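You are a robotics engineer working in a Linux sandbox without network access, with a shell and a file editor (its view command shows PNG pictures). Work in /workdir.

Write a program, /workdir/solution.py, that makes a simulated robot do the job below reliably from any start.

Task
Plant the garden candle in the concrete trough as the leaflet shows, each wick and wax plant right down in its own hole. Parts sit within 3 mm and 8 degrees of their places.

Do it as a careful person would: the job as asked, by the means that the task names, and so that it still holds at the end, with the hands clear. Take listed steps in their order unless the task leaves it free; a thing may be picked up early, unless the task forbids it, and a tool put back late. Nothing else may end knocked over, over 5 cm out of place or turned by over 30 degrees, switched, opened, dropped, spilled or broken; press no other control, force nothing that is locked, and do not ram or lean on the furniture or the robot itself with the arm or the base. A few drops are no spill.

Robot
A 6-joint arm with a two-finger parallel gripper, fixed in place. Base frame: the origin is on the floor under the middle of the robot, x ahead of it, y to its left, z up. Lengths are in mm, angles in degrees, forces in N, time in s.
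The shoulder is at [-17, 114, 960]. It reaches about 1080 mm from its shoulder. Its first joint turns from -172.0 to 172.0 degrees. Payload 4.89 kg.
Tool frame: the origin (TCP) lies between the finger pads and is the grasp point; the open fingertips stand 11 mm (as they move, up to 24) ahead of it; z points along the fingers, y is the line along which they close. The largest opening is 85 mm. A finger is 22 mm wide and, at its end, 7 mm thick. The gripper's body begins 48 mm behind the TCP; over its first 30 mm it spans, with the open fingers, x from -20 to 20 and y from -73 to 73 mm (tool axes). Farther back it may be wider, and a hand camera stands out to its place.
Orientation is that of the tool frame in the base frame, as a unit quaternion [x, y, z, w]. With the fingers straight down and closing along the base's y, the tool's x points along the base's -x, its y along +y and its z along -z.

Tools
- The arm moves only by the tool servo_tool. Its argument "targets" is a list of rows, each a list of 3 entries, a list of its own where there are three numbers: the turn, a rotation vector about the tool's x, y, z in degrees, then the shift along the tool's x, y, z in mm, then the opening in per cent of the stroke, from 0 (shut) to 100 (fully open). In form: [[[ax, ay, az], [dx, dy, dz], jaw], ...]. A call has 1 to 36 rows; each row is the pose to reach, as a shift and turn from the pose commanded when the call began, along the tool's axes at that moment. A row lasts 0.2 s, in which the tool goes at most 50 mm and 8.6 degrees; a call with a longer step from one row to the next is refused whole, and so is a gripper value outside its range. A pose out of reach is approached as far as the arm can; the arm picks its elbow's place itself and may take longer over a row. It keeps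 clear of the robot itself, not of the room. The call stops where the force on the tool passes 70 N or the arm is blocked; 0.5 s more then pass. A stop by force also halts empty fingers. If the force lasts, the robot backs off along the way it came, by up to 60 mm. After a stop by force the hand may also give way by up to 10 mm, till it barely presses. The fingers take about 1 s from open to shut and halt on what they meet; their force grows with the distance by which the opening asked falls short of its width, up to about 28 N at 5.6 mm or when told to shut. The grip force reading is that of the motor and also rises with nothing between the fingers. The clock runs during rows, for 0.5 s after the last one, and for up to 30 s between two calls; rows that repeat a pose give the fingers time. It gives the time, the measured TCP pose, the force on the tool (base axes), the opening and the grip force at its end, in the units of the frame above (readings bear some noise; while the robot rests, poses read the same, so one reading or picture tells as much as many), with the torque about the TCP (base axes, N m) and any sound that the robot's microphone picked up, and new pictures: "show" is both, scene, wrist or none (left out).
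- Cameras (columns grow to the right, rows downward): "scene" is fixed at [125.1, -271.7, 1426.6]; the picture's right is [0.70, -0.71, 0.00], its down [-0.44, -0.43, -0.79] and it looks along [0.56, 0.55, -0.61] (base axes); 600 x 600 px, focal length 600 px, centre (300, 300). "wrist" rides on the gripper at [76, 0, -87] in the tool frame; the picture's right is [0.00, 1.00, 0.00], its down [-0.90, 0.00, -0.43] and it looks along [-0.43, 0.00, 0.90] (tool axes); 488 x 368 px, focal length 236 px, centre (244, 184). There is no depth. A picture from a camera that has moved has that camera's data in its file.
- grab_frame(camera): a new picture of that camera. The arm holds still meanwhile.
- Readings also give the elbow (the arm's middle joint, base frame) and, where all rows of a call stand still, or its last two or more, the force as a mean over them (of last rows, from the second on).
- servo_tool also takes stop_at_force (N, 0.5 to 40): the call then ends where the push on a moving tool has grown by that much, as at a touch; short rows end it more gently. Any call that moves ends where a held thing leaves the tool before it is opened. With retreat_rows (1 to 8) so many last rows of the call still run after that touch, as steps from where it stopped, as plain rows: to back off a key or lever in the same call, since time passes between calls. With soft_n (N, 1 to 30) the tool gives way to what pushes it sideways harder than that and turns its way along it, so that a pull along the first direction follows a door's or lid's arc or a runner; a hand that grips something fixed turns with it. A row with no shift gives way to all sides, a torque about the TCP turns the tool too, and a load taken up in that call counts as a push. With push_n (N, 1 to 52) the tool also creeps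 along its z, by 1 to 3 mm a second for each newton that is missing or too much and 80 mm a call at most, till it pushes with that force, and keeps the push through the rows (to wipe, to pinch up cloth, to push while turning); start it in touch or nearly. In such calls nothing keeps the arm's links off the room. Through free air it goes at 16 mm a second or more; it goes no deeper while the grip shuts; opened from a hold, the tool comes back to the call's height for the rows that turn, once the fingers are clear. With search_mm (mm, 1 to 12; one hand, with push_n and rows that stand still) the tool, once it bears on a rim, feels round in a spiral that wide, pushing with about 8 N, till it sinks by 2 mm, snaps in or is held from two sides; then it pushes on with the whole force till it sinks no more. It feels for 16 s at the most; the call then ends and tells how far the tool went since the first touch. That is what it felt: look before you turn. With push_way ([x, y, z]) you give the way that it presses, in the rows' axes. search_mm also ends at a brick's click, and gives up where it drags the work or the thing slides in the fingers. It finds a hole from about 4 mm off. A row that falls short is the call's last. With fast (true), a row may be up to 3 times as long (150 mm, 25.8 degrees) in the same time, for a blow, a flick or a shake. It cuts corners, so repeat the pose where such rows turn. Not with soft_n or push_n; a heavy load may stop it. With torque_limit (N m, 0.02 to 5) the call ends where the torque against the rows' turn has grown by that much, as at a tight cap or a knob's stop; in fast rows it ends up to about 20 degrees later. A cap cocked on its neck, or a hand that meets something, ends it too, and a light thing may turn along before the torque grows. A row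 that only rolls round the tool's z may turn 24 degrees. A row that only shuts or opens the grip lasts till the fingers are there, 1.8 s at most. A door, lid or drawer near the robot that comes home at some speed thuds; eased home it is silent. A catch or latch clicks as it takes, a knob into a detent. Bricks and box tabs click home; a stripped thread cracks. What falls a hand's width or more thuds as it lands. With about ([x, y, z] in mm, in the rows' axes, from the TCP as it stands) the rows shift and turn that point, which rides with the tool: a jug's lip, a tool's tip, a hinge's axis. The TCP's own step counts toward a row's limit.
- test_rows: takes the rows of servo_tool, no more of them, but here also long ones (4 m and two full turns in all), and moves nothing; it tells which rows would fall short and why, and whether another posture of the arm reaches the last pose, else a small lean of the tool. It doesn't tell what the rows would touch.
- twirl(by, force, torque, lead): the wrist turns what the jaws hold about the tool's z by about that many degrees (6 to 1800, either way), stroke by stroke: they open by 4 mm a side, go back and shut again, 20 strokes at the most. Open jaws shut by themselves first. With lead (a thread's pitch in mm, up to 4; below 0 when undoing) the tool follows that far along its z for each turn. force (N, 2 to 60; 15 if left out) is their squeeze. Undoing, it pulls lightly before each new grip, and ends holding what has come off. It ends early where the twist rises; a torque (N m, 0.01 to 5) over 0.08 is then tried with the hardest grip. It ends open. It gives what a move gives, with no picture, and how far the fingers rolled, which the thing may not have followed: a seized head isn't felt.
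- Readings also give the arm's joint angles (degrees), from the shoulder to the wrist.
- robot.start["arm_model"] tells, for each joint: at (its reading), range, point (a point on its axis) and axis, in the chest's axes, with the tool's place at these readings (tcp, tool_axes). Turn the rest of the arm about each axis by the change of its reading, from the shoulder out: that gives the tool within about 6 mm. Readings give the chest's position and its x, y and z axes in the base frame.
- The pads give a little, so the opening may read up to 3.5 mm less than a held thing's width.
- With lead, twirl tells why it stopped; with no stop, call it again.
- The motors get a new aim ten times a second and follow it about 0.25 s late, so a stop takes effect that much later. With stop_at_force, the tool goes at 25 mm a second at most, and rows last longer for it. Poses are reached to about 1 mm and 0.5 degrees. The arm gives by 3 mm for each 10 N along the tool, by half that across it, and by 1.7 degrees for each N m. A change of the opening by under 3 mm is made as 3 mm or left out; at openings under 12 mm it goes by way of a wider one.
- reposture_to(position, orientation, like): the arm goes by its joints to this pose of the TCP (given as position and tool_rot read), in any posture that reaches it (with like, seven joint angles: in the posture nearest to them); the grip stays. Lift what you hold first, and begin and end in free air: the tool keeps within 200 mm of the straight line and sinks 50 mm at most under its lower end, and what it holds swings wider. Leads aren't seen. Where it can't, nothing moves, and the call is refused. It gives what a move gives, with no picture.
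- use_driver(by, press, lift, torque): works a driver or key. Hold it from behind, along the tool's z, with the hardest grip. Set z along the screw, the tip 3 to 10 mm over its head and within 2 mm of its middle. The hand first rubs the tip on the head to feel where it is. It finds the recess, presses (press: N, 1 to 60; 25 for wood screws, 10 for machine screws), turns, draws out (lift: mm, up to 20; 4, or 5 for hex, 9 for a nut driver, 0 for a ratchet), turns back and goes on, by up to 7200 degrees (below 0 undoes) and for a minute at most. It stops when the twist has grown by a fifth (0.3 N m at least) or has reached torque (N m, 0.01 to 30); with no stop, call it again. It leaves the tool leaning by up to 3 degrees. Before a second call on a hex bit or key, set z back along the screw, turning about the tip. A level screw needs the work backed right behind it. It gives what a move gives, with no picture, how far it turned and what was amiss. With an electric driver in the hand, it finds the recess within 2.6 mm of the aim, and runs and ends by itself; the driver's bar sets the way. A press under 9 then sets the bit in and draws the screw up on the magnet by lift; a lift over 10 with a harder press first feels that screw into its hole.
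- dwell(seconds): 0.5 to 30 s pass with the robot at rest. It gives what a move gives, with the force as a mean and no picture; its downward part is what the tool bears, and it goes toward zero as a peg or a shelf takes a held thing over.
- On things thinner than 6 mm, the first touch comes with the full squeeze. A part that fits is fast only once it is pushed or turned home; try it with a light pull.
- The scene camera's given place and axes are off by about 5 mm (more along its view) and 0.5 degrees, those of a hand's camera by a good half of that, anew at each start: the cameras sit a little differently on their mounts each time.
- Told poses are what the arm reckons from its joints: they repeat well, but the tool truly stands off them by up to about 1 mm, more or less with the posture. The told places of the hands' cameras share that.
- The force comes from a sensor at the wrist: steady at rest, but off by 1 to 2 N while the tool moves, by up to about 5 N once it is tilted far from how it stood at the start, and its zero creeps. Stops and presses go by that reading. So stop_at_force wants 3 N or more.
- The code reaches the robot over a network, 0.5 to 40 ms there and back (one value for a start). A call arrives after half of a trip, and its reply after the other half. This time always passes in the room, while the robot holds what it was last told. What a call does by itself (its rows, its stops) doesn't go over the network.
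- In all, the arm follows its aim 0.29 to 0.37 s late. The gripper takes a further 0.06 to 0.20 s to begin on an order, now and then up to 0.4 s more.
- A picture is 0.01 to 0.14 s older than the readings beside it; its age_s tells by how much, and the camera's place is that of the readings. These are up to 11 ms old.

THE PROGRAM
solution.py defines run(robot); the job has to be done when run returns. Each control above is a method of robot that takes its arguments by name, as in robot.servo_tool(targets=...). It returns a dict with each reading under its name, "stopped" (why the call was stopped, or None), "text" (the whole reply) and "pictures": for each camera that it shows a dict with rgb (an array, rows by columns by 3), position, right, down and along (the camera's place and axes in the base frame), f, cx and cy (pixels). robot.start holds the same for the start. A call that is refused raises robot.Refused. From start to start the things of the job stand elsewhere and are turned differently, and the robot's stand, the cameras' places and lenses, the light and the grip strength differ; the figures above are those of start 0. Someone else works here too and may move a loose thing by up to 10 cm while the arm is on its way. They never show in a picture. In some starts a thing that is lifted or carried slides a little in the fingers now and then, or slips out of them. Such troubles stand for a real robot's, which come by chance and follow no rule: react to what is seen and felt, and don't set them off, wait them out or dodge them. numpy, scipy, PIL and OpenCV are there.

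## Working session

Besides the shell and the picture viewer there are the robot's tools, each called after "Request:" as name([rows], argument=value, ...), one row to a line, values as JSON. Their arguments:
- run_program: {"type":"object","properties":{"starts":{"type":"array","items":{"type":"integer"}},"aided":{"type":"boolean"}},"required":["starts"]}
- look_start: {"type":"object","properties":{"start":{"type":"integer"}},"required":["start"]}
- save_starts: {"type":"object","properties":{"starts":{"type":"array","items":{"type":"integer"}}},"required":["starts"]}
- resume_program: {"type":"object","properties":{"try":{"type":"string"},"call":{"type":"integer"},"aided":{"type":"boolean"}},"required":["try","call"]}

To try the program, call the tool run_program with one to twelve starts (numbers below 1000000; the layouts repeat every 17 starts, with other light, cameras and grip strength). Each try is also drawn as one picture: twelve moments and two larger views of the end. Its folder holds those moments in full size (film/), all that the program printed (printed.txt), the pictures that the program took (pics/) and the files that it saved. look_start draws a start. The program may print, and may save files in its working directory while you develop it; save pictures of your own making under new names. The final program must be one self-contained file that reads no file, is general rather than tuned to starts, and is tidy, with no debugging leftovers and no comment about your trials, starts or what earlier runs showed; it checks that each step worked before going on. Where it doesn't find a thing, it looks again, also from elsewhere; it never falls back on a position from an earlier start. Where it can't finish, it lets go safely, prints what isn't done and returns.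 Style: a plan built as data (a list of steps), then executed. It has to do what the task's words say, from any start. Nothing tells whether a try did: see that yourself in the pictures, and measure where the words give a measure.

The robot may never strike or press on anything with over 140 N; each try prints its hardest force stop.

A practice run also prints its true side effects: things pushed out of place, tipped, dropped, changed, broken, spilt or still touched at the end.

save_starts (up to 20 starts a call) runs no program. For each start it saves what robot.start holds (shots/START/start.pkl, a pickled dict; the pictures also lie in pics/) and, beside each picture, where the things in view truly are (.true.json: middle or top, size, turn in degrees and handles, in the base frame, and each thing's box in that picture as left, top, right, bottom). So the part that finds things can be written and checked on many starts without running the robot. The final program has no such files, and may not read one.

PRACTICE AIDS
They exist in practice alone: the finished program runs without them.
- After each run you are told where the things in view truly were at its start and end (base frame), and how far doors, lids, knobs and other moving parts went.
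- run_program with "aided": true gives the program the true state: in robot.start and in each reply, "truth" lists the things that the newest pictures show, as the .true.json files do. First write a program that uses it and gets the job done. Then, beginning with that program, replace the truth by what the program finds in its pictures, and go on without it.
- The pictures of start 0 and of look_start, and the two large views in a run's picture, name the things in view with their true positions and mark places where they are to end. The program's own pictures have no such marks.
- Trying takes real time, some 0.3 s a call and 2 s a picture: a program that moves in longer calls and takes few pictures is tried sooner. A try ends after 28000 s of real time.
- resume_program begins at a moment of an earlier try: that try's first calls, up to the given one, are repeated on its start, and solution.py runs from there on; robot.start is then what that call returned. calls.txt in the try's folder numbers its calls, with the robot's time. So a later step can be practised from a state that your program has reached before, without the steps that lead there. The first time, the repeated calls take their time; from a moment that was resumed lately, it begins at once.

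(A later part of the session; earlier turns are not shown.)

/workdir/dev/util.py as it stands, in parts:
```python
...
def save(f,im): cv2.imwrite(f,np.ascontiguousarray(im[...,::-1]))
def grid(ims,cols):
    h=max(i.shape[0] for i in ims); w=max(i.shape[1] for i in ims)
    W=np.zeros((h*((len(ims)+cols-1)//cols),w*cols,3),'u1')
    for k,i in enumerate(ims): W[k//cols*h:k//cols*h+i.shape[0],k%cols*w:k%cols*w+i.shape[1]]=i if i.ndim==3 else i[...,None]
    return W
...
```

View /workdir/pics/m.png

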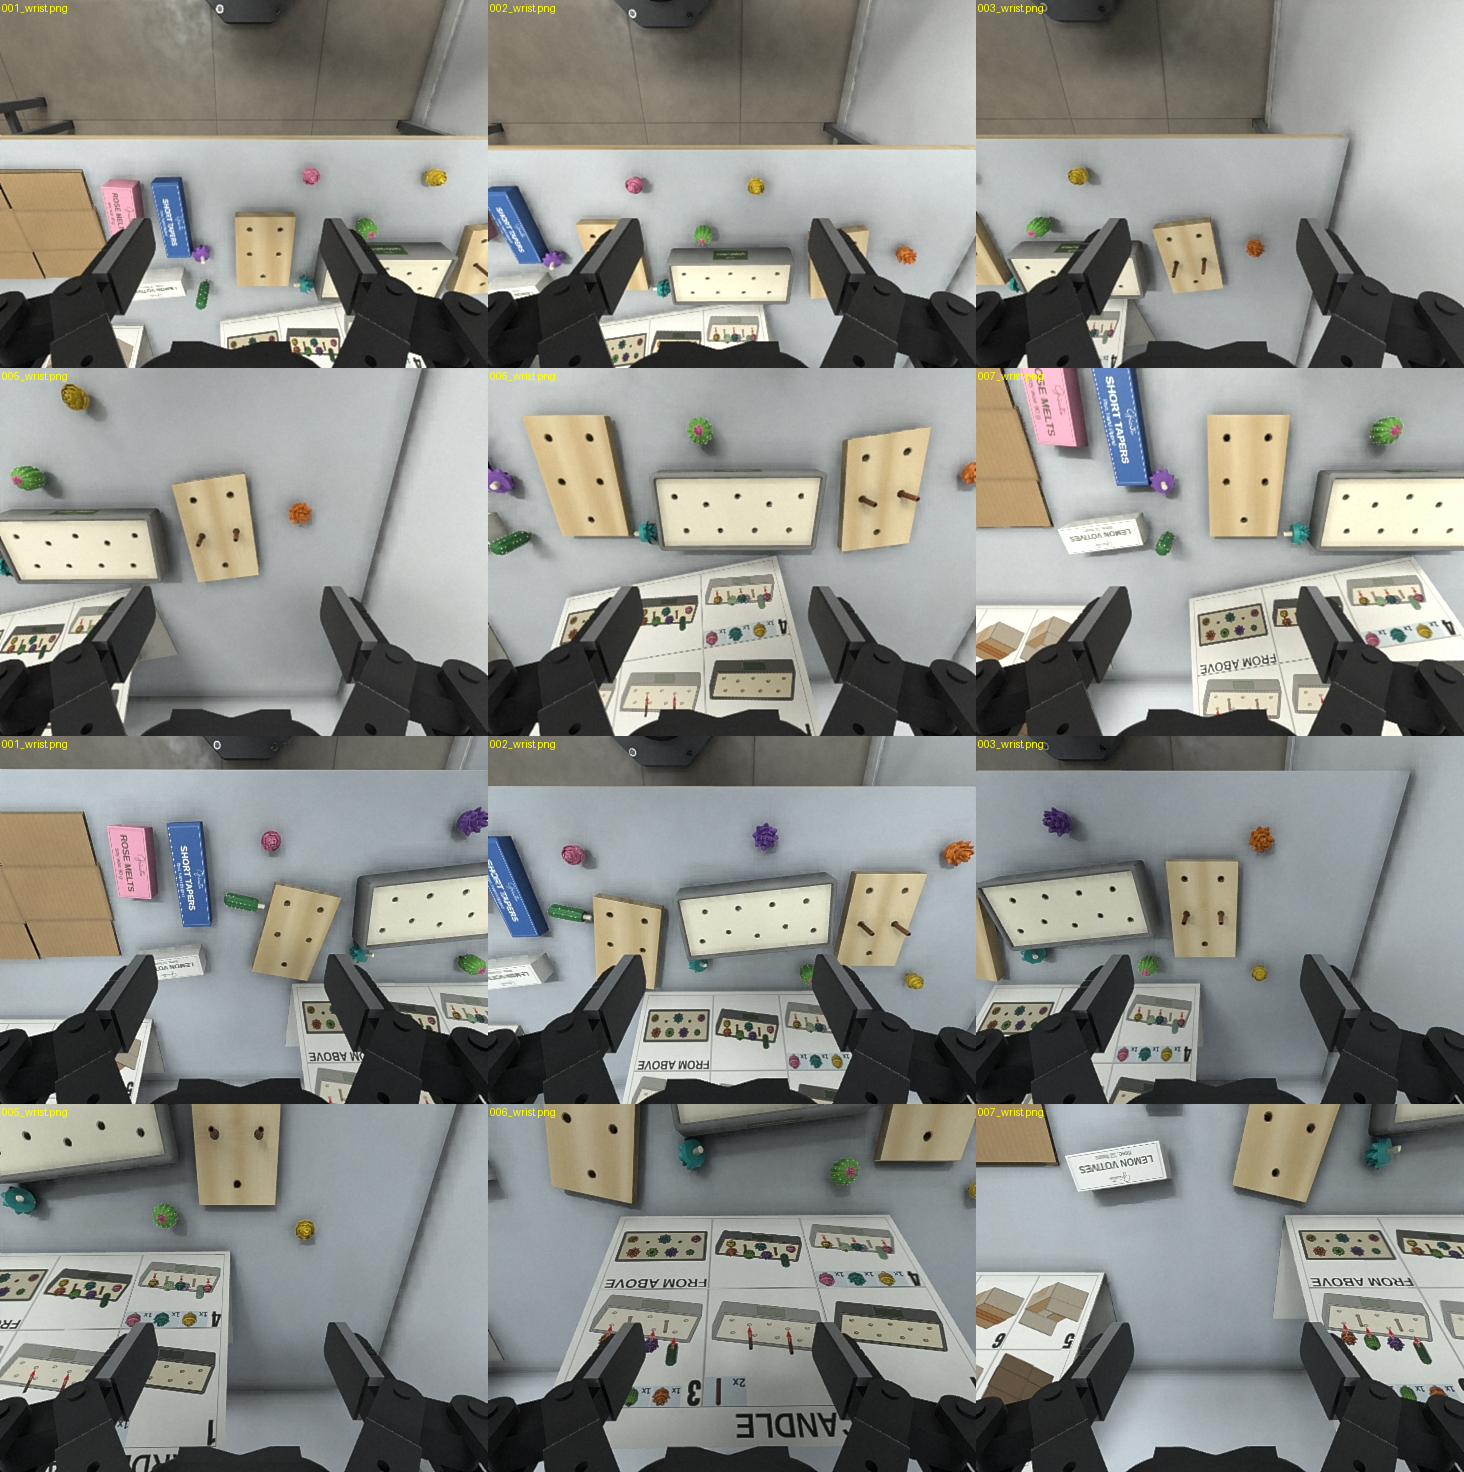

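```bash
cd /workdir && ls . dev runs && cat dev/p0_head.py dev/p1_geom.py dev/p3_arm.py
```

```text
.:
dev
pics
runs
shots
solution.py
start0

dev:
base0.py
e1.py
e2.py
e3.py
e4.py
e5.py
mont.py
p0_head.py
p1_geom.py
p3_arm.py
t_bundle.py
util.py
x_world.py

runs:
002_start1
003_start0
005_start9
006_start5
007_start5
008_start0
008_start10
008_start11
008_start12
008_start13
008_start15
008_start16
008_start2
008_start3
008_start7
008_start8
008_start9
import functools
import itertools

import cv2
import numpy as np
from scipy.optimize import least_squares
from scipy.spatial.transform import Rotation


# ---------------------------------------------------------------- geometry

UP = np.array([0.0, 0.0, 1.0])


def unit(v):
    v = np.asarray(v, float)
    return v / np.maximum(np.linalg.norm(v, axis=-1, keepdims=True), 1e-9)


def turn(axis, degrees):
    """Rotation matrices about a unit axis, for one angle or an array of them."""
    vectors = np.radians(np.asarray(degrees, float))[..., None] * np.asarray(axis, float)
    flat = Rotation.from_rotvec(vectors.reshape(-1, 3)).as_matrix()
    return flat.reshape(vectors.shape[:-1] + (3, 3))


def heading(azimuth, tilt=90.0):
    """Unit vectors that lean from the vertical by tilt, toward azimuth."""
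    a, t = np.broadcast_arrays(np.radians(azimuth), np.radians(tilt))
    return np.stack([np.sin(t) * np.cos(a), np.sin(t) * np.sin(a), np.cos(t)], -1)


def angle_between(a, b):
    return np.degrees(np.arccos(np.clip(np.sum(unit(a) * unit(b), -1), -1, 1)))


def frame_about(axis):
    """A frame whose z is axis and whose y is level."""
    y = np.cross(UP, axis)
    y = unit(y) if np.linalg.norm(y) > 1e-6 else np.array([0.0, 1.0, 0.0])
    return np.stack([np.cross(y, axis), y, axis], 1)


def swing(a, b):
    """The smallest rotation that takes direction a to direction b."""
    return turn(unit(np.cross(a, b)), angle_between(a, b))


class Kinematics:
    """The arm in its elbow-up posture; all methods take arrays of poses."""

    LOW = np.array([-168.0, -92.0, 12.0, -62.0, 18.0, -171.0])
    HIGH = np.array([168.0, 109.0, 158.0, 269.0, 162.0, 171.0])

    def __init__(self, start):
        model = start["arm_model"]
        point, axis = np.array(model["point"]), np.array(model["axis"])
        side = axis[1]
        flat = point - np.outer((point - point[0]) @ side, side)
        self.base = point[0] + np.array(start["chest position"])
        self.upper = np.linalg.norm(flat[3] - flat[0])
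        self.fore = np.linalg.norm(flat[4] - flat[3])
        self.offset = (point[5] - point[0]) @ side
        self.wrist = abs((point[6] - point[5]) @ axis[5])
        self.hand = abs((np.array(model["tcp"]) - point[5]) @ axis[6])

    def inverse(self, p, R):
        """Joint angles; not finite where the pose is out of reach."""
        x, z = R[..., 0], R[..., 2]
        w = p - self.hand * z - self.base
        with np.errstate(invalid="ignore"):
            q1 = np.degrees(np.arctan2(w[..., 1], w[..., 0])
                            - np.arcsin(self.offset / np.hypot(w[..., 0], w[..., 1])))
            out, side = heading(q1), heading(q1 + 90)
            u = unit(np.cross(z, side))
            v = w - self.wrist * u
            r, h = np.sum(v * out, -1), v[..., 2]
            q3 = np.arccos((r * r + h * h - self.upper ** 2 - self.fore ** 2)
                           / (2 * self.upper * self.fore))
        q2 = np.arctan2(r, h) - np.arctan2(self.fore * np.sin(q3), self.upper + self.fore * np.cos(q3))
        q4 = q2 + q3 + np.arctan2(u[..., 2], np.sum(u * out, -1))
        q5 = np.arccos(np.clip(np.sum(z * side, -1), -1, 1))
        q6 = np.arctan2(-np.sum(x * np.cross(z, u), -1), -np.sum(x * u, -1))
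        return np.concatenate([q1[..., None], np.degrees(np.stack([q2, q3, q4, q5, q6], -1))], -1)

    def allowed(self, q):
        with np.errstate(invalid="ignore"):
            return np.all((q >= self.LOW) & (q <= self.HIGH), -1)

    def links(self, q):
        """Elbow, end of the forearm, the wrist's two directions and its middle."""
        q1, q2, q3, q4 = np.moveaxis(q[..., :4], -1, 0)
        side = heading(q1 + 90)
        elbow = self.base + self.upper * heading(q1, q2)
        end = elbow + self.fore * heading(q1, q2 + q3)
        u = heading(q1, q2 + q3 - q4 + 90)
        return elbow, end, side, u, end + self.offset * side + self.wrist * u

    def forward(self, q):
        _, _, side, u, middle = self.links(q)
        q5, q6 = np.radians(q[..., 4:5]), np.radians(q[..., 5:6])
        z = np.sin(q5) * np.cross(side, u) + np.cos(q5) * side
        x = -u * np.cos(q6) - np.cross(z, u) * np.sin(q6)
        return middle + self.hand * z, np.stack([x, np.cross(z, x), z], -1)

    def balls(self, q):
        """Centres and radii of balls that cover the forearm and the wrist."""
        elbow, end, side, u, middle = self.links(q)
        centres = [middle - k * u for k in (25, 55, 85, 118)]
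        centres += [end + k * side for k in (-15, 20, 60, 100)]
        centres += [end + k * (elbow - end) for k in (0.1, 0.2, 0.32, 0.45, 0.6, 0.8)]
        return np.stack(centres, -2), np.array([46.0] * 8 + [48.0] * 6)


CAMERA_AT = np.array([76.0, 0.0, -87.0])
CAMERA_ALONG = np.array([-0.4294, 0.0, 0.9031])
STROKE = 85.0
PAD_HALF = 11.0


def fingertip(opening):
    """How far the fingertips stand ahead of the TCP at this opening."""
    return np.sqrt(57.5 ** 2 - (opening / 2 - 5.6) ** 2) - 33.0


@functools.lru_cache(maxsize=None)
def hand_balls(opening):
    """Rows x, y, z, radius (tool frame) of balls that cover the hand."""
    half, tip = opening / 2, fingertip(opening)
    finger = [(x, half + 3.5, tip - z, 3.7) for x in (-7.5, -2.5, 2.5, 7.5)
              for z in (3.5, 8.5, 14, 20, 27, 34)]
    finger += [(x, half + y, tip - 0.7, 0.7) for x in (-10.3, -5, 0, 5, 10.3) for y in (0.7, 6.3)]
    finger += [(x, half + 8.5, tip - z, 4.5) for x in (-3.8, 3.8) for z in (10, 16, 22, 29, 36)]
    knuckle = np.array([half + 25.5, tip - 51])
    crank = np.array([min(63.0, 53 + 0.3 * opening), -66 - 0.26 * opening])
    hinge = np.array([half + 7.5, tip - 44.5])
    for k in np.linspace(0, 1, 5):
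        finger += [(x, *(knuckle + k * (crank - knuckle)), 7.5) for x in (-7, 7)]
        finger += [(x, *(hinge + k * (np.array([13.2, -77.5]) - hinge)), 7.5) for x in (-13, 13)]
    finger += [(x, *(knuckle + hinge) / 2, 7.5) for x in (-7, 7)]
    finger += [(0, 24, -80, 21), (0, 11, -64, 18)]
    balls = finger + [(x, -y, z, r) for x, y, z, r in finger]
    balls += [(28 * np.cos(a), 28 * np.sin(a), -110, 11) for a in np.arange(12) * np.pi / 6]
    balls += [(0, 0, z, 41) for z in (-135, -160, -185, -210, -240, -262)]
    balls += [(x, y, z, 8) for x, z in ((84, -90), (90, -101), (72, -96), (77, -108)) for y in (-7, 7)]
    balls += [(x, y, z, 8) for x, z in ((-49, -90), (-49, -115), (-37, -90)) for y in (-9, 9)]
    balls += [(50, 0, -116, 10), (62, 0, -110, 10)]
    return np.array(balls, float)


class Box:
    def __init__(self, centre, R, half):
        self.centre, self.R, self.half = np.array(centre, float), R, np.array(half, float)
        self.reach = np.linalg.norm(self.half)

    def distance(self, points):
        d = np.abs((points - self.centre) @ self.R) - self.half
        return np.linalg.norm(np.maximum(d, 0), axis=-1) + np.minimum(d.max(-1), 0)

    def entry(self, origin, rays):
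        """How far each ray runs before it meets the box (inf where it misses)."""
        o, d = (origin - self.centre) @ self.R, rays @ self.R
        d = np.where(np.abs(d) < 1e-9, 1e-9, d)
        a, b = (-self.half - o) / d, (self.half - o) / d
        near, far = np.minimum(a, b).max(-1), np.maximum(a, b).min(-1)
        return np.where((near < far) & (far > 0), near, np.inf)

    def corners(self):
        signs = np.array(list(itertools.product((-1, 1), repeat=3)))
        return self.centre + (signs * self.half) @ self.R.T
# ---------------------------------------------------------------- the arm

class Trouble(Exception):
    """A step did not come out as planned."""


class Arm:
    """Moves the tool through poses given in the base frame."""

    def __init__(self, robot):
        self.robot = robot
        self.kin = Kinematics(robot.start)
        self.opening = min(STROKE, robot.start["width"])
        self.note(robot.start)

    def note(self, reply):
        self.reply = reply
        self.p = np.array(reply["position"], float)
        self.R = Rotation.from_quat(reply["tool_rot"]).as_matrix()
        self.q = np.delete(np.array(reply["joint angles"], float), 2)
        self.width = reply["width"]
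        self.force = np.array(reply["ft_force"], float)
        return reply

    def send(self, poses, **options):
        jaw = float(np.clip(100 * self.opening / STROKE, 0, 100))
        rows = [[Rotation.from_matrix(self.R.T @ R).as_rotvec(degrees=True).tolist(),
                 (self.R.T @ (p - self.p)).tolist(), jaw] for p, R in poses]
        return self.note(self.robot.servo_tool(targets=rows, **options))

    def follow(self, poses, show=None):
        """Runs through close-spaced poses; false if the robot stopped on the way."""
        while poses:
            count = 1
            while count < min(len(poses), 36) and (poses[count][1] * self.R).sum() > -0.85:
                count += 1
            now, poses = poses[:count], poses[count:]
            options = {"show": show} if show and not poses else {}
            if self.send(now, **options)["stopped"]:
                return False
        return True

    def line(self, p, R=None, step=25.0):
        """Poses on the straight way to p and R."""
        R = self.R if R is None else R
        vector = Rotation.from_matrix(self.R.T @ R).as_rotvec()
        count = int(max(np.linalg.norm(p - self.p) / step, np.degrees(np.linalg.norm(vector)) / 6)) + 1
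        return [(self.p + k * (p - self.p), self.R @ Rotation.from_rotvec(k * vector).as_matrix())
                for k in np.arange(1, count + 1) / count]

    def sweep(self, corners, pace=1.0):
        """Poses along straight lines in joint space, slower at the corners."""
        poses = []
        for a, b in zip(corners, corners[1:]):
            p, R = self.kin.forward(np.linspace(a, b, 41))
            shifts = np.linalg.norm(np.diff(p, axis=0), axis=1) / 44
            turns = Rotation.from_matrix(R[:-1].transpose(0, 2, 1) @ R[1:]).magnitude() / np.radians(7.8)
            cost = np.concatenate([[0], np.cumsum(np.maximum(shifts, turns) / pace + 1e-6)])
            count = int(cost[-1] + 1) + 1
            marks = np.cumsum(np.r_[0.5, np.ones(count - 2), 0.5])
            share = np.interp(marks / marks[-1] * cost[-1], cost, np.linspace(0, 1, 41))
            poses += list(zip(*self.kin.forward(a + share[:, None] * (b - a))))
        return poses

    def grip(self, opening, show=None):
        self.opening = opening
        return self.send([(self.p, self.R)], **({"show": show} if show else {}))
```

```bash
cd /workdir && cat dev/x_world.py dev/e5.py dev/util.py dev/mont.py dev/t_bundle.py
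```

```text
import pickle, time
TABLE=740.
class Rec:
    def __init__(s,robot):
        s.r=robot; s.start=robot.start; s.log=[robot.start]; s.Refused=robot.Refused; s.tag=''
    def __getattr__(s,n):
        f=getattr(s.r,n)
        def g(**k):
            o=f(**k); o['tag']=s.tag; s.log.append(o)
            x=[l for l in o['text'].split('\n') if l.split(':')[0] not in ('clock','position','tool_rot','ft_force','torque','width','finger_force','elbow','chest position','chest axes','joint angles',"joints allow a turn about the tool's z of")]
            print('#%d'%(len(s.log)-1),s.tag,o['clock'],o['position'],'F',o['ft_force'],'w',o['width'],o['finger_force'],o['stopped'] or '',x or '')
            return o
        return g
    def truth(s,name):
        for o in s.log[::-1]:
            for t in o.get('truth') or []:
                if name in t['name']: return t
    def save(s): pickle.dump(s.log,open('log.pkl','wb'))
def truth_boxes(r,leaf,wall):
    T={}
    for o in r.log:
        for t in o.get('truth') or []:
            if 'size' in t and 'leaflet' not in t['name']: T[t['name']+(str(t['centre'][1]>250) if 'board' in t['name'] else str(round(t['centre'][1]/30)) if 'wick' in t['name'] else '')]=t
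    B={n:Box(t['centre'],turn(UP,t['yaw']),np.array(t['size'])/2) for n,t in T.items()}
    Rl=turn(UP,leaf[2]); F=Rl@turn([1.,0,0],-25)
    B['leaf']=Box(np.array([leaf[0],leaf[1],740])-96*Rl[:,1]+F@[0,40,146],F,[212,42,148])
    B['table']=Box([800,0,640],np.eye(3),[900,2000,100]); B['wall']=Box([800,wall+100,1000],np.eye(3),[2000,100,1000])
    return B
def clear(kin,B,q,opening=85):
    p,R=kin.forward(q); h=hand_balls(opening); P=p[...,None,:]+h[:,:3]@np.swapaxes(R,-1,-2)
    c,r=kin.balls(q); P=np.concatenate([P,c],-2); r=np.concatenate([h[:,3],r])
    return np.min([(b.distance(P)-r).min(-1) for b in B.values()],0)
def travel(a,B,q,show=None,opening=85):
    for H in (0,860,900,950,1000,1050,1100):
        def lift(x):
            x=x.copy()
            while a.kin.forward(x)[0][2]<H: x[[1,3]]-=1
            return x
        C=[a.q,lift(a.q),lift(q),q] if H else [a.q,q]
        C=[C[0]]+[y for x,y in zip(C,C[1:]) if np.abs(x-y).max()>.01]
        Q=np.concatenate([np.linspace(x,y,25) for x,y in zip(C,C[1:])])
        cl=clear(a.kin,B,Q,opening)
        if cl.min()>=min(20,cl[0]-1,cl[-1]-1): break
    return a.follow(a.sweep(C),show)
def view_pose(kin,B,target,az,tilt,dist,margin=10):
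    along=-heading(az,tilt); F=frame_about(along)
    Rc=np.stack([[0,1,0],np.cross(CAMERA_ALONG,[0,1,0]),CAMERA_ALONG],1)
    R=F@turn(UP,np.arange(0,360,10.))@Rc.T
    p=np.array(target)-along*dist-R@CAMERA_AT
    q=kin.inverse(p,R); ok=kin.allowed(q)
    if not ok.any(): return None
    q=q[ok]; cl=clear(kin,B,q); q=q[cl>margin]
    return q if len(q) else None
LEAF={0:(1065,180,-105),1:(855,376,-87),2:(886,336,-90),3:(965,346,-92),4:(924,287,-94),5:(946,120,-89),6:(986,115,-90),7:(1010,143,-78),8:(972,190,-90),9:(962,335,-87),10:(944,350,-78),11:(1005,230,-94),12:(818,292,-90),13:(1000,330,-81),14:(918,220,-97),15:(920,355,-97),16:(1006,240,-90)}
TR={0:(816,220),1:(671,257),2:(679,255),3:(753,278),4:(617,147),5:(713,207),6:(701,299),7:(769,260),8:(664,317),9:(700,236),10:(706,215),11:(772,243),12:(544,302),13:(723,309),14:(612,228),15:(605,393),16:(699,250)}
def run(robot):
    r=Rec(robot); a=Arm(r); D=np.diag([-1.,1,-1]); r.tag='survey'
    for x,y in [(470,-20),(450,260),(470,540),(680,520),(740,250),(740,-20)]:
        a.follow(a.sweep([a.q,a.kin.inverse(np.array([x,y,1040.]),D)]),'wrist')
    t=r.truth('trough'); lay=min(TR,key=lambda k:np.linalg.norm(np.subtract(TR[k],t['centre'][:2])))
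    B=truth_boxes(r,LEAF[lay],750)
    r.tag='trough'
    for az,tilt,dist,q6 in [(180,25,220,0),(100,30,200,-90),(260,30,200,90)]:
        q=view_pose(a.kin,B,np.array(t['centre'])+[0,0,20],az,tilt,dist,25)
        if q is not None: travel(a,B,q[np.abs(q[:,5]-q6).argmin()],'wrist')
    for i,n in enumerate(['wick','orange','yellow','round','purple','teal','pink','tall']):
        t=r.truth(n); r.tag=n; k=0
        if t is None or (t['tilt']==0 and i!=lay%8 and i): continue
        for az,tilt in [(180,25),(110,45),(250,45),(0,15)][:4 if t['tilt'] else 3 if i else 2]:
            for dist,da in [(160,0),(190,0),(170,.3),(200,.6)]:
                q=view_pose(a.kin,B,t['centre'],az+da*(180-az),tilt,dist,20)
                if q is not None: break
            if q is None: continue
            travel(a,B,q[(np.abs(q-a.q).sum(1)+100*(q[:,2]>150)).argmin()],'wrist')
    r.save(); print('\n'*3000)
import pickle,cv2,numpy as np
from scipy.spatial.transform import Rotation as Rot
def proj(c,P):
    d=P-c['position']; z=d@c['along']
    return np.stack([c['cx']+c['f']*(d@c['right'])/z,c['cy']+c['f']*(d@c['down'])/z],-1)
def warp(c,o,ex,ey,xs,ys):
    u,v=np.meshgrid(xs,ys); P=np.asarray(o)+u[...,None]*ex+v[...,None]*ey
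    m=(proj(c,P)-.5).astype('f4'); return cv2.remap(c['rgb'],m[...,0],m[...,1],cv2.INTER_CUBIC)
def save(f,im): cv2.imwrite(f,np.ascontiguousarray(im[...,::-1]))
def grid(ims,cols):
    h=max(i.shape[0] for i in ims); w=max(i.shape[1] for i in ims)
    W=np.zeros((h*((len(ims)+cols-1)//cols),w*cols,3),'u1')
    for k,i in enumerate(ims): W[k//cols*h:k//cols*h+i.shape[0],k%cols*w:k%cols*w+i.shape[1]]=i if i.ndim==3 else i[...,None]
    return W
def cam(o,x):
    c=o['pictures']['wrist']; Rc=np.stack([c['right'],c['down'],c['along']],1)
    R2=Rc@Rot.from_rotvec(np.radians(x[3:6])).as_matrix()
    return dict(c,position=c['position']+Rc@x[:3],right=R2[:,0],down=R2[:,1],along=R2[:,2])
import sys
from PIL import Image, ImageDraw
out=sys.argv[1]; cols=int(sys.argv[2]); sc=float(sys.argv[3]); fs=sys.argv[4:]
ims=[Image.open(f).convert('RGB') for f in fs]
ims=[i.resize((int(i.width*sc),int(i.height*sc)),Image.LANCZOS) for i in ims]
w=max(i.width for i in ims); h=max(i.height for i in ims)
W=Image.new('RGB',(w*cols,h*((len(ims)+cols-1)//cols)))
for k,i in enumerate(ims):
    ImageDraw.Draw(i).text((2,2),fs[k].split('/')[-1],fill=(255,255,0))
    W.paste(i,((k%cols)*w,(k//cols)*h))
W.save(out)
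import sys; sys.path.insert(0,'dev')
from util import *
exec(open('dev/p0_head.py').read()+open('dev/p1_geom.py').read())
L=pickle.load(open('runs/006_start5/log.pkl','rb'))
print(L[71]['joint angles'],L[70]['joint angles'],L[72]['joint angles'])
H0=np.array([[-82,27],[-27.5,27],[27.5,27],[82,27],[-95,-27],[-48,-15],[0,-27],[48,-15],[95,-27]],float)
def cam(o,x):
    c=o['pictures']['wrist']; Rc=np.stack([c['right'],c['down'],c['along']],1)
    R2=Rc@Rot.from_rotvec(np.radians(x[3:6])).as_matrix()
    return dict(c,position=c['position']+Rc@x[:3],right=R2[:,0],down=R2[:,1],along=R2[:,2],f=c['f']*(1+x[6]/100))
def measure(c,P):
    g=np.arange(-9,9.01,.25); u,v=np.meshgrid(g,g); r=np.hypot(u,v)
    for it in range(3):
        px=proj(c,P)
        if not(10<px[0]<478 and 10<px[1]<358): return None
        I=warp(c,P,np.array([1.,0,0]),np.array([0,1.,0]),g,g).mean(2)
        ring=I[(r>7.5)&(r<9)]; I0=np.median(ring)
        w=np.clip((.8-I/I0)/.25,0,1)*(r<(8.5 if it<2 else 6.5))
        if w.sum()<100: return None
        P=P+[(w*u).sum()/w.sum(),(w*v).sum()/w.sum(),0]
    d=2*np.sqrt(w.sum()/16/np.pi)
    if I0<110 or ring.min()<.75*I0 or not 7<d<10.5: return None
    return proj(c,P),d
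Rt=turn(UP,-79); P0=np.c_[H0,np.zeros(9)]@Rt.T+[713,207,780]
x=np.zeros(7); P=P0.copy()
for it in range(3):
    obs=[]
    for i in list(range(3,12))+list(range(12,88)):
        if not L[i]["pictures"]: continue
        c=cam(L[i],x)
        for k in range(9):
            d=P[k]-c['position']
            if d@c['along']<50 or angle_between(-d,UP)>50: continue
            m=measure(c,P[k])
            if m: obs.append((i,k,*m))
    def res(v):
        P=np.c_[v[7:25].reshape(9,2),np.full(9,v[25])]; C={i:cam(L[i],v) for i in set(o[0] for o in obs)}
        return np.concatenate([proj(C[i],P[k])-px for i,k,px,d in obs]+[[v[6]*(100 if FIXF else .01)]])
    FIXF=it<2
    s=least_squares(res,np.r_[x,P[:,:2].ravel(),P[0,2]],loss='soft_l1',f_scale=.3); v=s.x; x=v[:7]; P=np.c_[v[7:25].reshape(9,2),np.full(9,v[25])]
    print(len(obs),'rms',s.fun.std().round(3),'x',x.round(2),'z',v[25].round(2),'dia',np.median([o[3] for o in obs]).round(2))
    if it==1: np.save('/tmp/x5.npy',x); print(((P-[713,207,780])@Rt)[:,:2].round(2).tolist())
r=s.fun[:-1].reshape(-1,2)
for i in sorted(set(o[0] for o in obs))[:22]:
    m=np.array([o[0]==i for o in obs]); print(i,m.sum(),r[m].mean(0).round(2),r[m].std(0).round(2))
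```

```bash
cd /workdir && python -c "
import sys; sys.path.insert(0,'dev')
from util import *
ims=[]
for s in (7,13):
    L=pickle.load(open(f'runs/008_start{s}/log.pkl','rb'))
    ims+=[o['pictures']['wrist']['rgb'] for o in L if o.get('tag')=='survey' and o['pictures']]
save('/tmp/a.png',grid(ims,3))
for t in L[3]['truth']: print(t)
"

```

```text
{'name': 'concrete candle trough', 'centre': [723.0, 309.0, 763.0], 'size': [250.0, 120.0, 46.0], 'yaw': -91.0, 'tilt': 0, 'foot_top_z': [740.0, 786.0]}
{'name': 'tall wax cactus', 'centre': [844.0, 280.0, 775.0], 'size': [24.0, 24.0, 71.0], 'yaw': 103.0, 'tilt': 0, 'foot_top_z': [740.0, 811.0]}
{'name': 'purple wax rosette', 'centre': [582.0, 134.0, 759.0], 'size': [38.0, 38.0, 39.0], 'yaw': -144.0, 'tilt': 0, 'foot_top_z': [740.0, 779.0]}
{'name': 'round wax cactus', 'centre': [581.0, 349.0, 764.0], 'size': [34.0, 34.0, 48.0], 'yaw': -66.0, 'tilt': 0, 'foot_top_z': [740.0, 788.0]}
{'name': 'orange wax rosette', 'centre': [566.0, 425.0, 759.0], 'size': [38.0, 38.0, 39.0], 'yaw': -118.0, 'tilt': 0, 'foot_top_z': [740.0, 779.0]}
{'name': 'pink wax bloom', 'centre': [592.0, -56.0, 758.0], 'size': [34.0, 34.0, 39.0], 'yaw': 86.0, 'tilt': 131, 'foot_top_z': [730.0, 787.0]}
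{'name': 'yellow wax bloom', 'centre': [880.0, 622.0, 759.0], 'size': [34.0, 34.0, 39.0], 'yaw': 107.0, 'tilt': 0, 'foot_top_z': [740.0, 779.0]}
{'name': 'wooden tube wick', 'centre': [711.0, 541.0, 771.0], 'size': [8.0, 8.0, 52.0], 'yaw': -89.0, 'tilt': 0, 'foot_top_z': [745.0, 797.0]}
{'name': 'wooden tube wick', 'centre': [711.0, 483.0, 771.0], 'size': [8.0, 8.0, 52.0], 'yaw': -89.0, 'tilt': 0, 'foot_top_z': [745.0, 797.0]}
{'name': 'plant board', 'centre': [711.0, 512.0, 750.0], 'size': [112.0, 176.0, 20.0], 'yaw': -89.0, 'tilt': 0, 'foot_top_z': [740.0, 760.0]}
```

View /tmp/a.png

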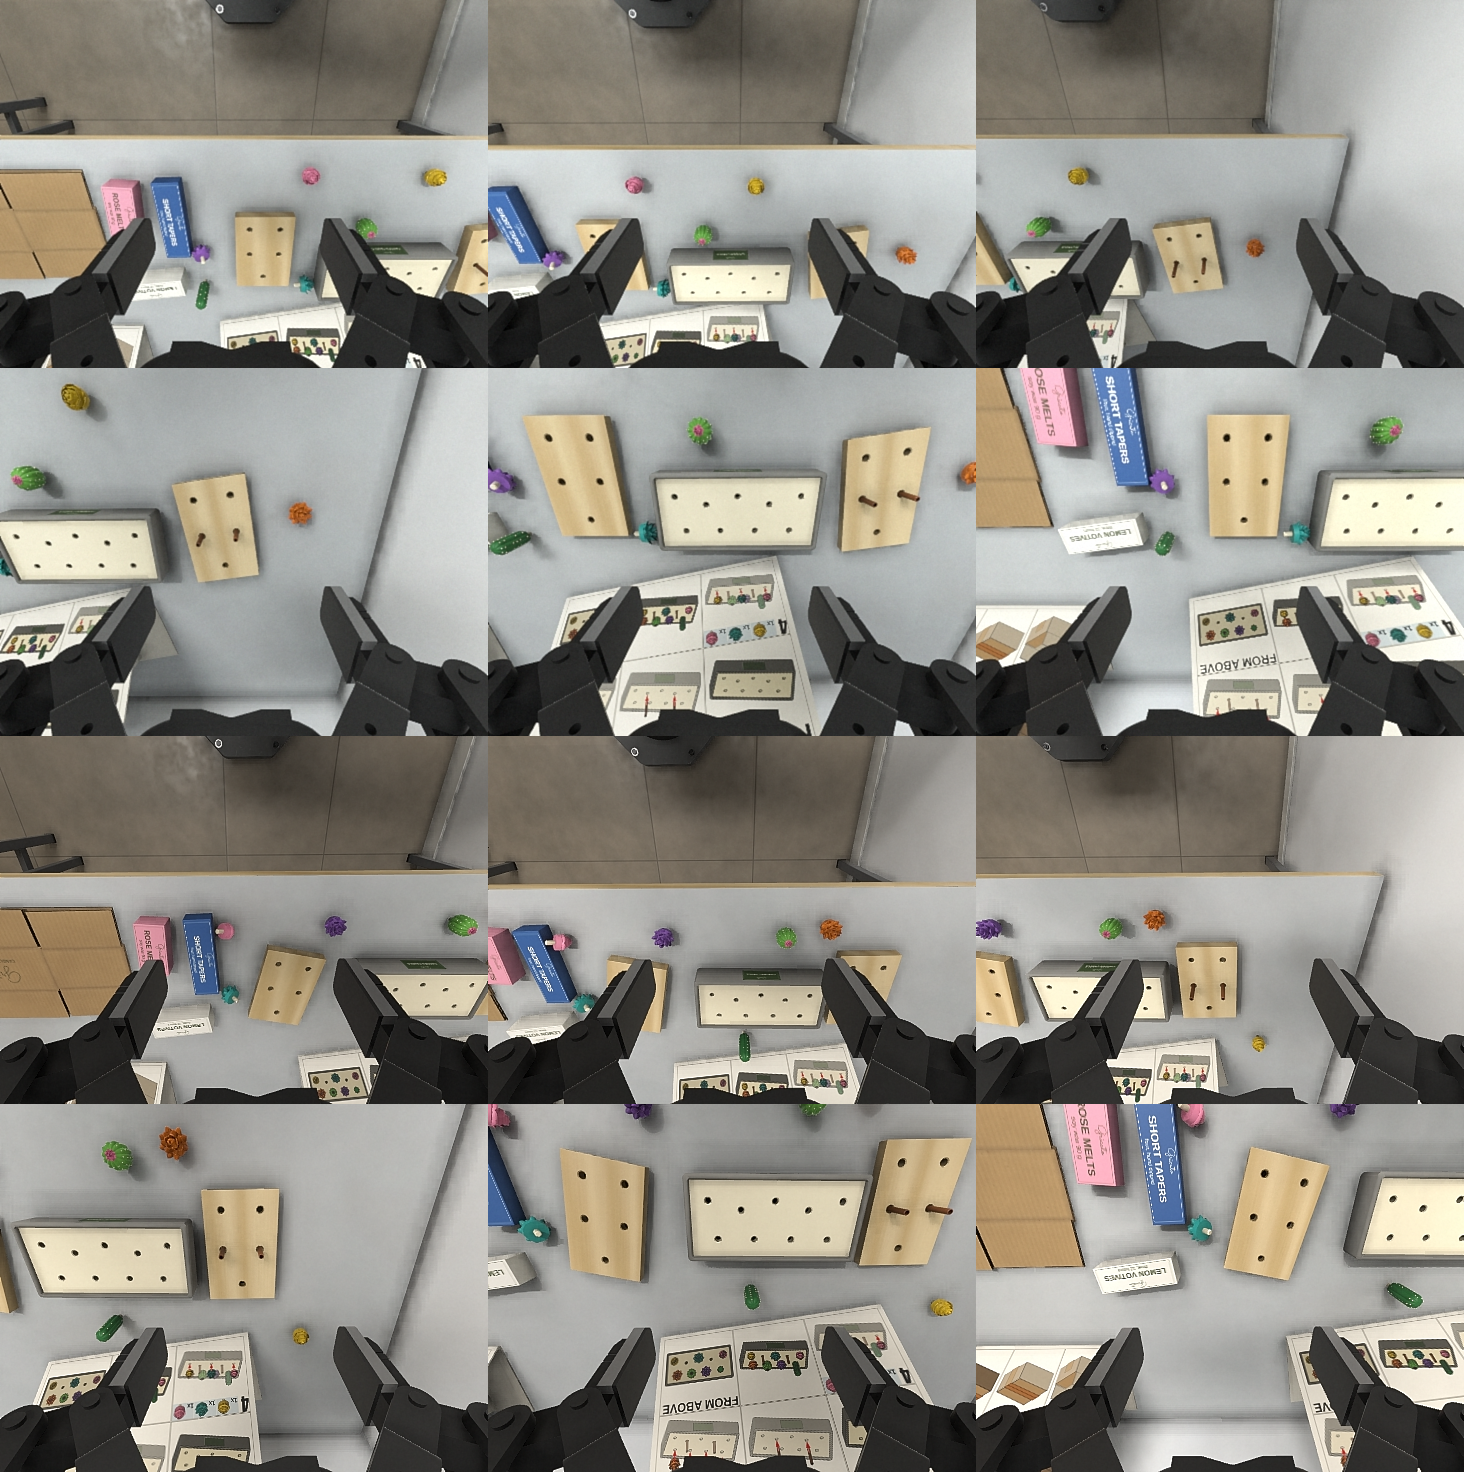

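View /workdir/start0/pics/000_scene.png

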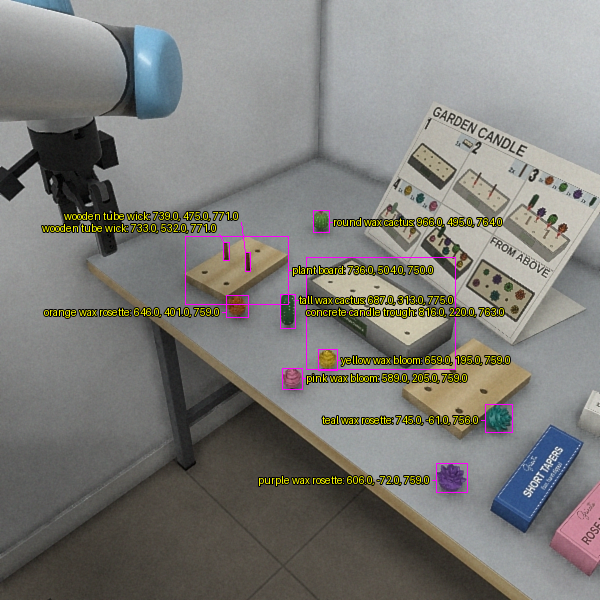

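```bash
cd /workdir && cat > dev/t_col.py <<'E'
import sys; sys.path.insert(0,'dev')
from util import *
exec(open('dev/p0_head.py').read()+open('dev/p1_geom.py').read())
np.set_printoptions(linewidth=200,suppress=True,precision=3)
S=[0,2,3,7,8,9,10,11,12,13,15,16]
ims=[]
for s in S:
    L=pickle.load(open(f'runs/008_start{s}/log.pkl','rb'))
    V=[o['pictures']['wrist'] for o in L if o['pictures'] and 'wrist' in o['pictures']]
    out=[]
    for c in V[:10]:
        u,v=np.meshgrid(np.arange(0,488,4),np.arange(0,220,4))
        d=c['along']+((u+.5-c['cx'])/c['f'])[...,None]*c['right']+((v+.5-c['cy'])/c['f'])[...,None]*c['down']
        P=c['position']+d*((740-c['position'][2])/d[...,2])[...,None]
        I=cv2.blur(c['rgb'],(4,4))[v,u].astype(float)
        m=(P[...,0]>560)&(P[...,1]<690)&(I.min(2)>.8*I.max(2))&(I.max(2)>90)&(I.max(2)<235)
        if m.sum()<30: continue
        x=I[m]; out.append([np.median(x[:,0]/x[:,1]),np.median(x[:,2]/x[:,1]),np.median(x[:,1])])
    out=np.array(out); print(s,round(V[0]['f']),out[:,0],out[:,1],out[:,2].astype(int),sep=' ')
    ims.append(V[5]['rgb'])
save('/tmp/a.png',grid(ims,3))
E
python dev/t_col.py
```

```text
0 236 [0.971 0.974 0.972 0.973 0.973 0.974 0.974 0.974 1.    0.98 ] [1.019 1.019 1.02  1.019 1.018 1.017 1.016 1.013 0.971 1.006] [183 167 173 194 166 169 176 160 189 175]
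2 236 [1.005 1.    1.    1.    1.006 1.005 1.005 1.    1.031 1.036] [0.972 0.977 0.976 0.972 0.968 0.971 0.974 0.973 0.931 0.925] [173 160 174 165 172 186 184 169 184 179]
3 236 [0.948 0.948 0.947 0.946 0.947 0.947 0.946 0.962 0.956] [1.021 1.019 1.019 1.019 1.018 1.018 1.018 0.989 1.   ] [182 195 191 194 189 177 174 190 188]
7 236 [0.976 0.974 0.974 0.972 0.974 0.975 0.976 0.975 1.    0.978] [0.995 0.995 0.995 0.995 0.995 0.994 0.994 0.994 0.956 0.987] [184 182 199 178 176 180 184 168 197 176]
8 236 [0.949 0.952 0.949 0.949 0.949 0.949 0.948 0.951 0.975 0.966] [1.031 1.028 1.03  1.03  1.027 1.027 1.028 1.023 0.982 0.991] [155 152 172 174 156 152 173 169 186 170]
9 236 [0.984 0.982 0.98  0.98  0.981 0.984 0.986 0.984 0.991 1.   ] [1.02  1.021 1.021 1.02  1.02  1.017 1.016 1.017 1.006 0.987] [173 168 178 178 188 178 167 173 193 186]
10 236 [0.971 0.971 0.971 0.974 0.974 0.975 0.974 0.981 1.005] [1.    1.    1.    1.    1.    1.    0.994 0.994 0.958] [164 169 166 152 176 179 171 187 172]
11 236 [0.978 0.978 0.977 0.978 0.978 0.978 0.978 0.976 1.006 0.981] [0.989 0.99  0.988 0.989 0.988 0.987 0.986 0.987 0.942 0.98 ] [175 179 170 180 175 165 175 164 180 179]
12 236 [0.947 0.949 0.952 0.974 0.947 0.948 0.948 0.994 0.964 0.975] [1.022 1.019 1.014 0.964 1.019 1.018 1.023 0.908 0.987 0.977] [160 160 181 153 151 149 168 185 157 165]
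13 236 [1.006 1.    1.    1.    1.006 1.006 1.005 1.006 1.006 1.027] [0.979 0.98  0.981 0.981 0.977 0.976 0.978 0.974 0.972 0.936] [151 143 166 179 169 156 175 159 173 172]
15 236 [0.963 0.967 0.971 0.967 0.966 0.965 0.967 0.969 0.981] [1.006 1.005 1.    1.    1.    1.006 1.    1.    0.967] [166 168 159 149 162 160 144 164 162]
16 236 [1.    1.    1.    1.    1.    1.    1.    1.    1.024 1.008] [0.968 0.967 0.967 0.969 0.965 0.965 0.964 0.963 0.928 0.95 ] [162 165 173 171 164 179 173 147 179 170]
```

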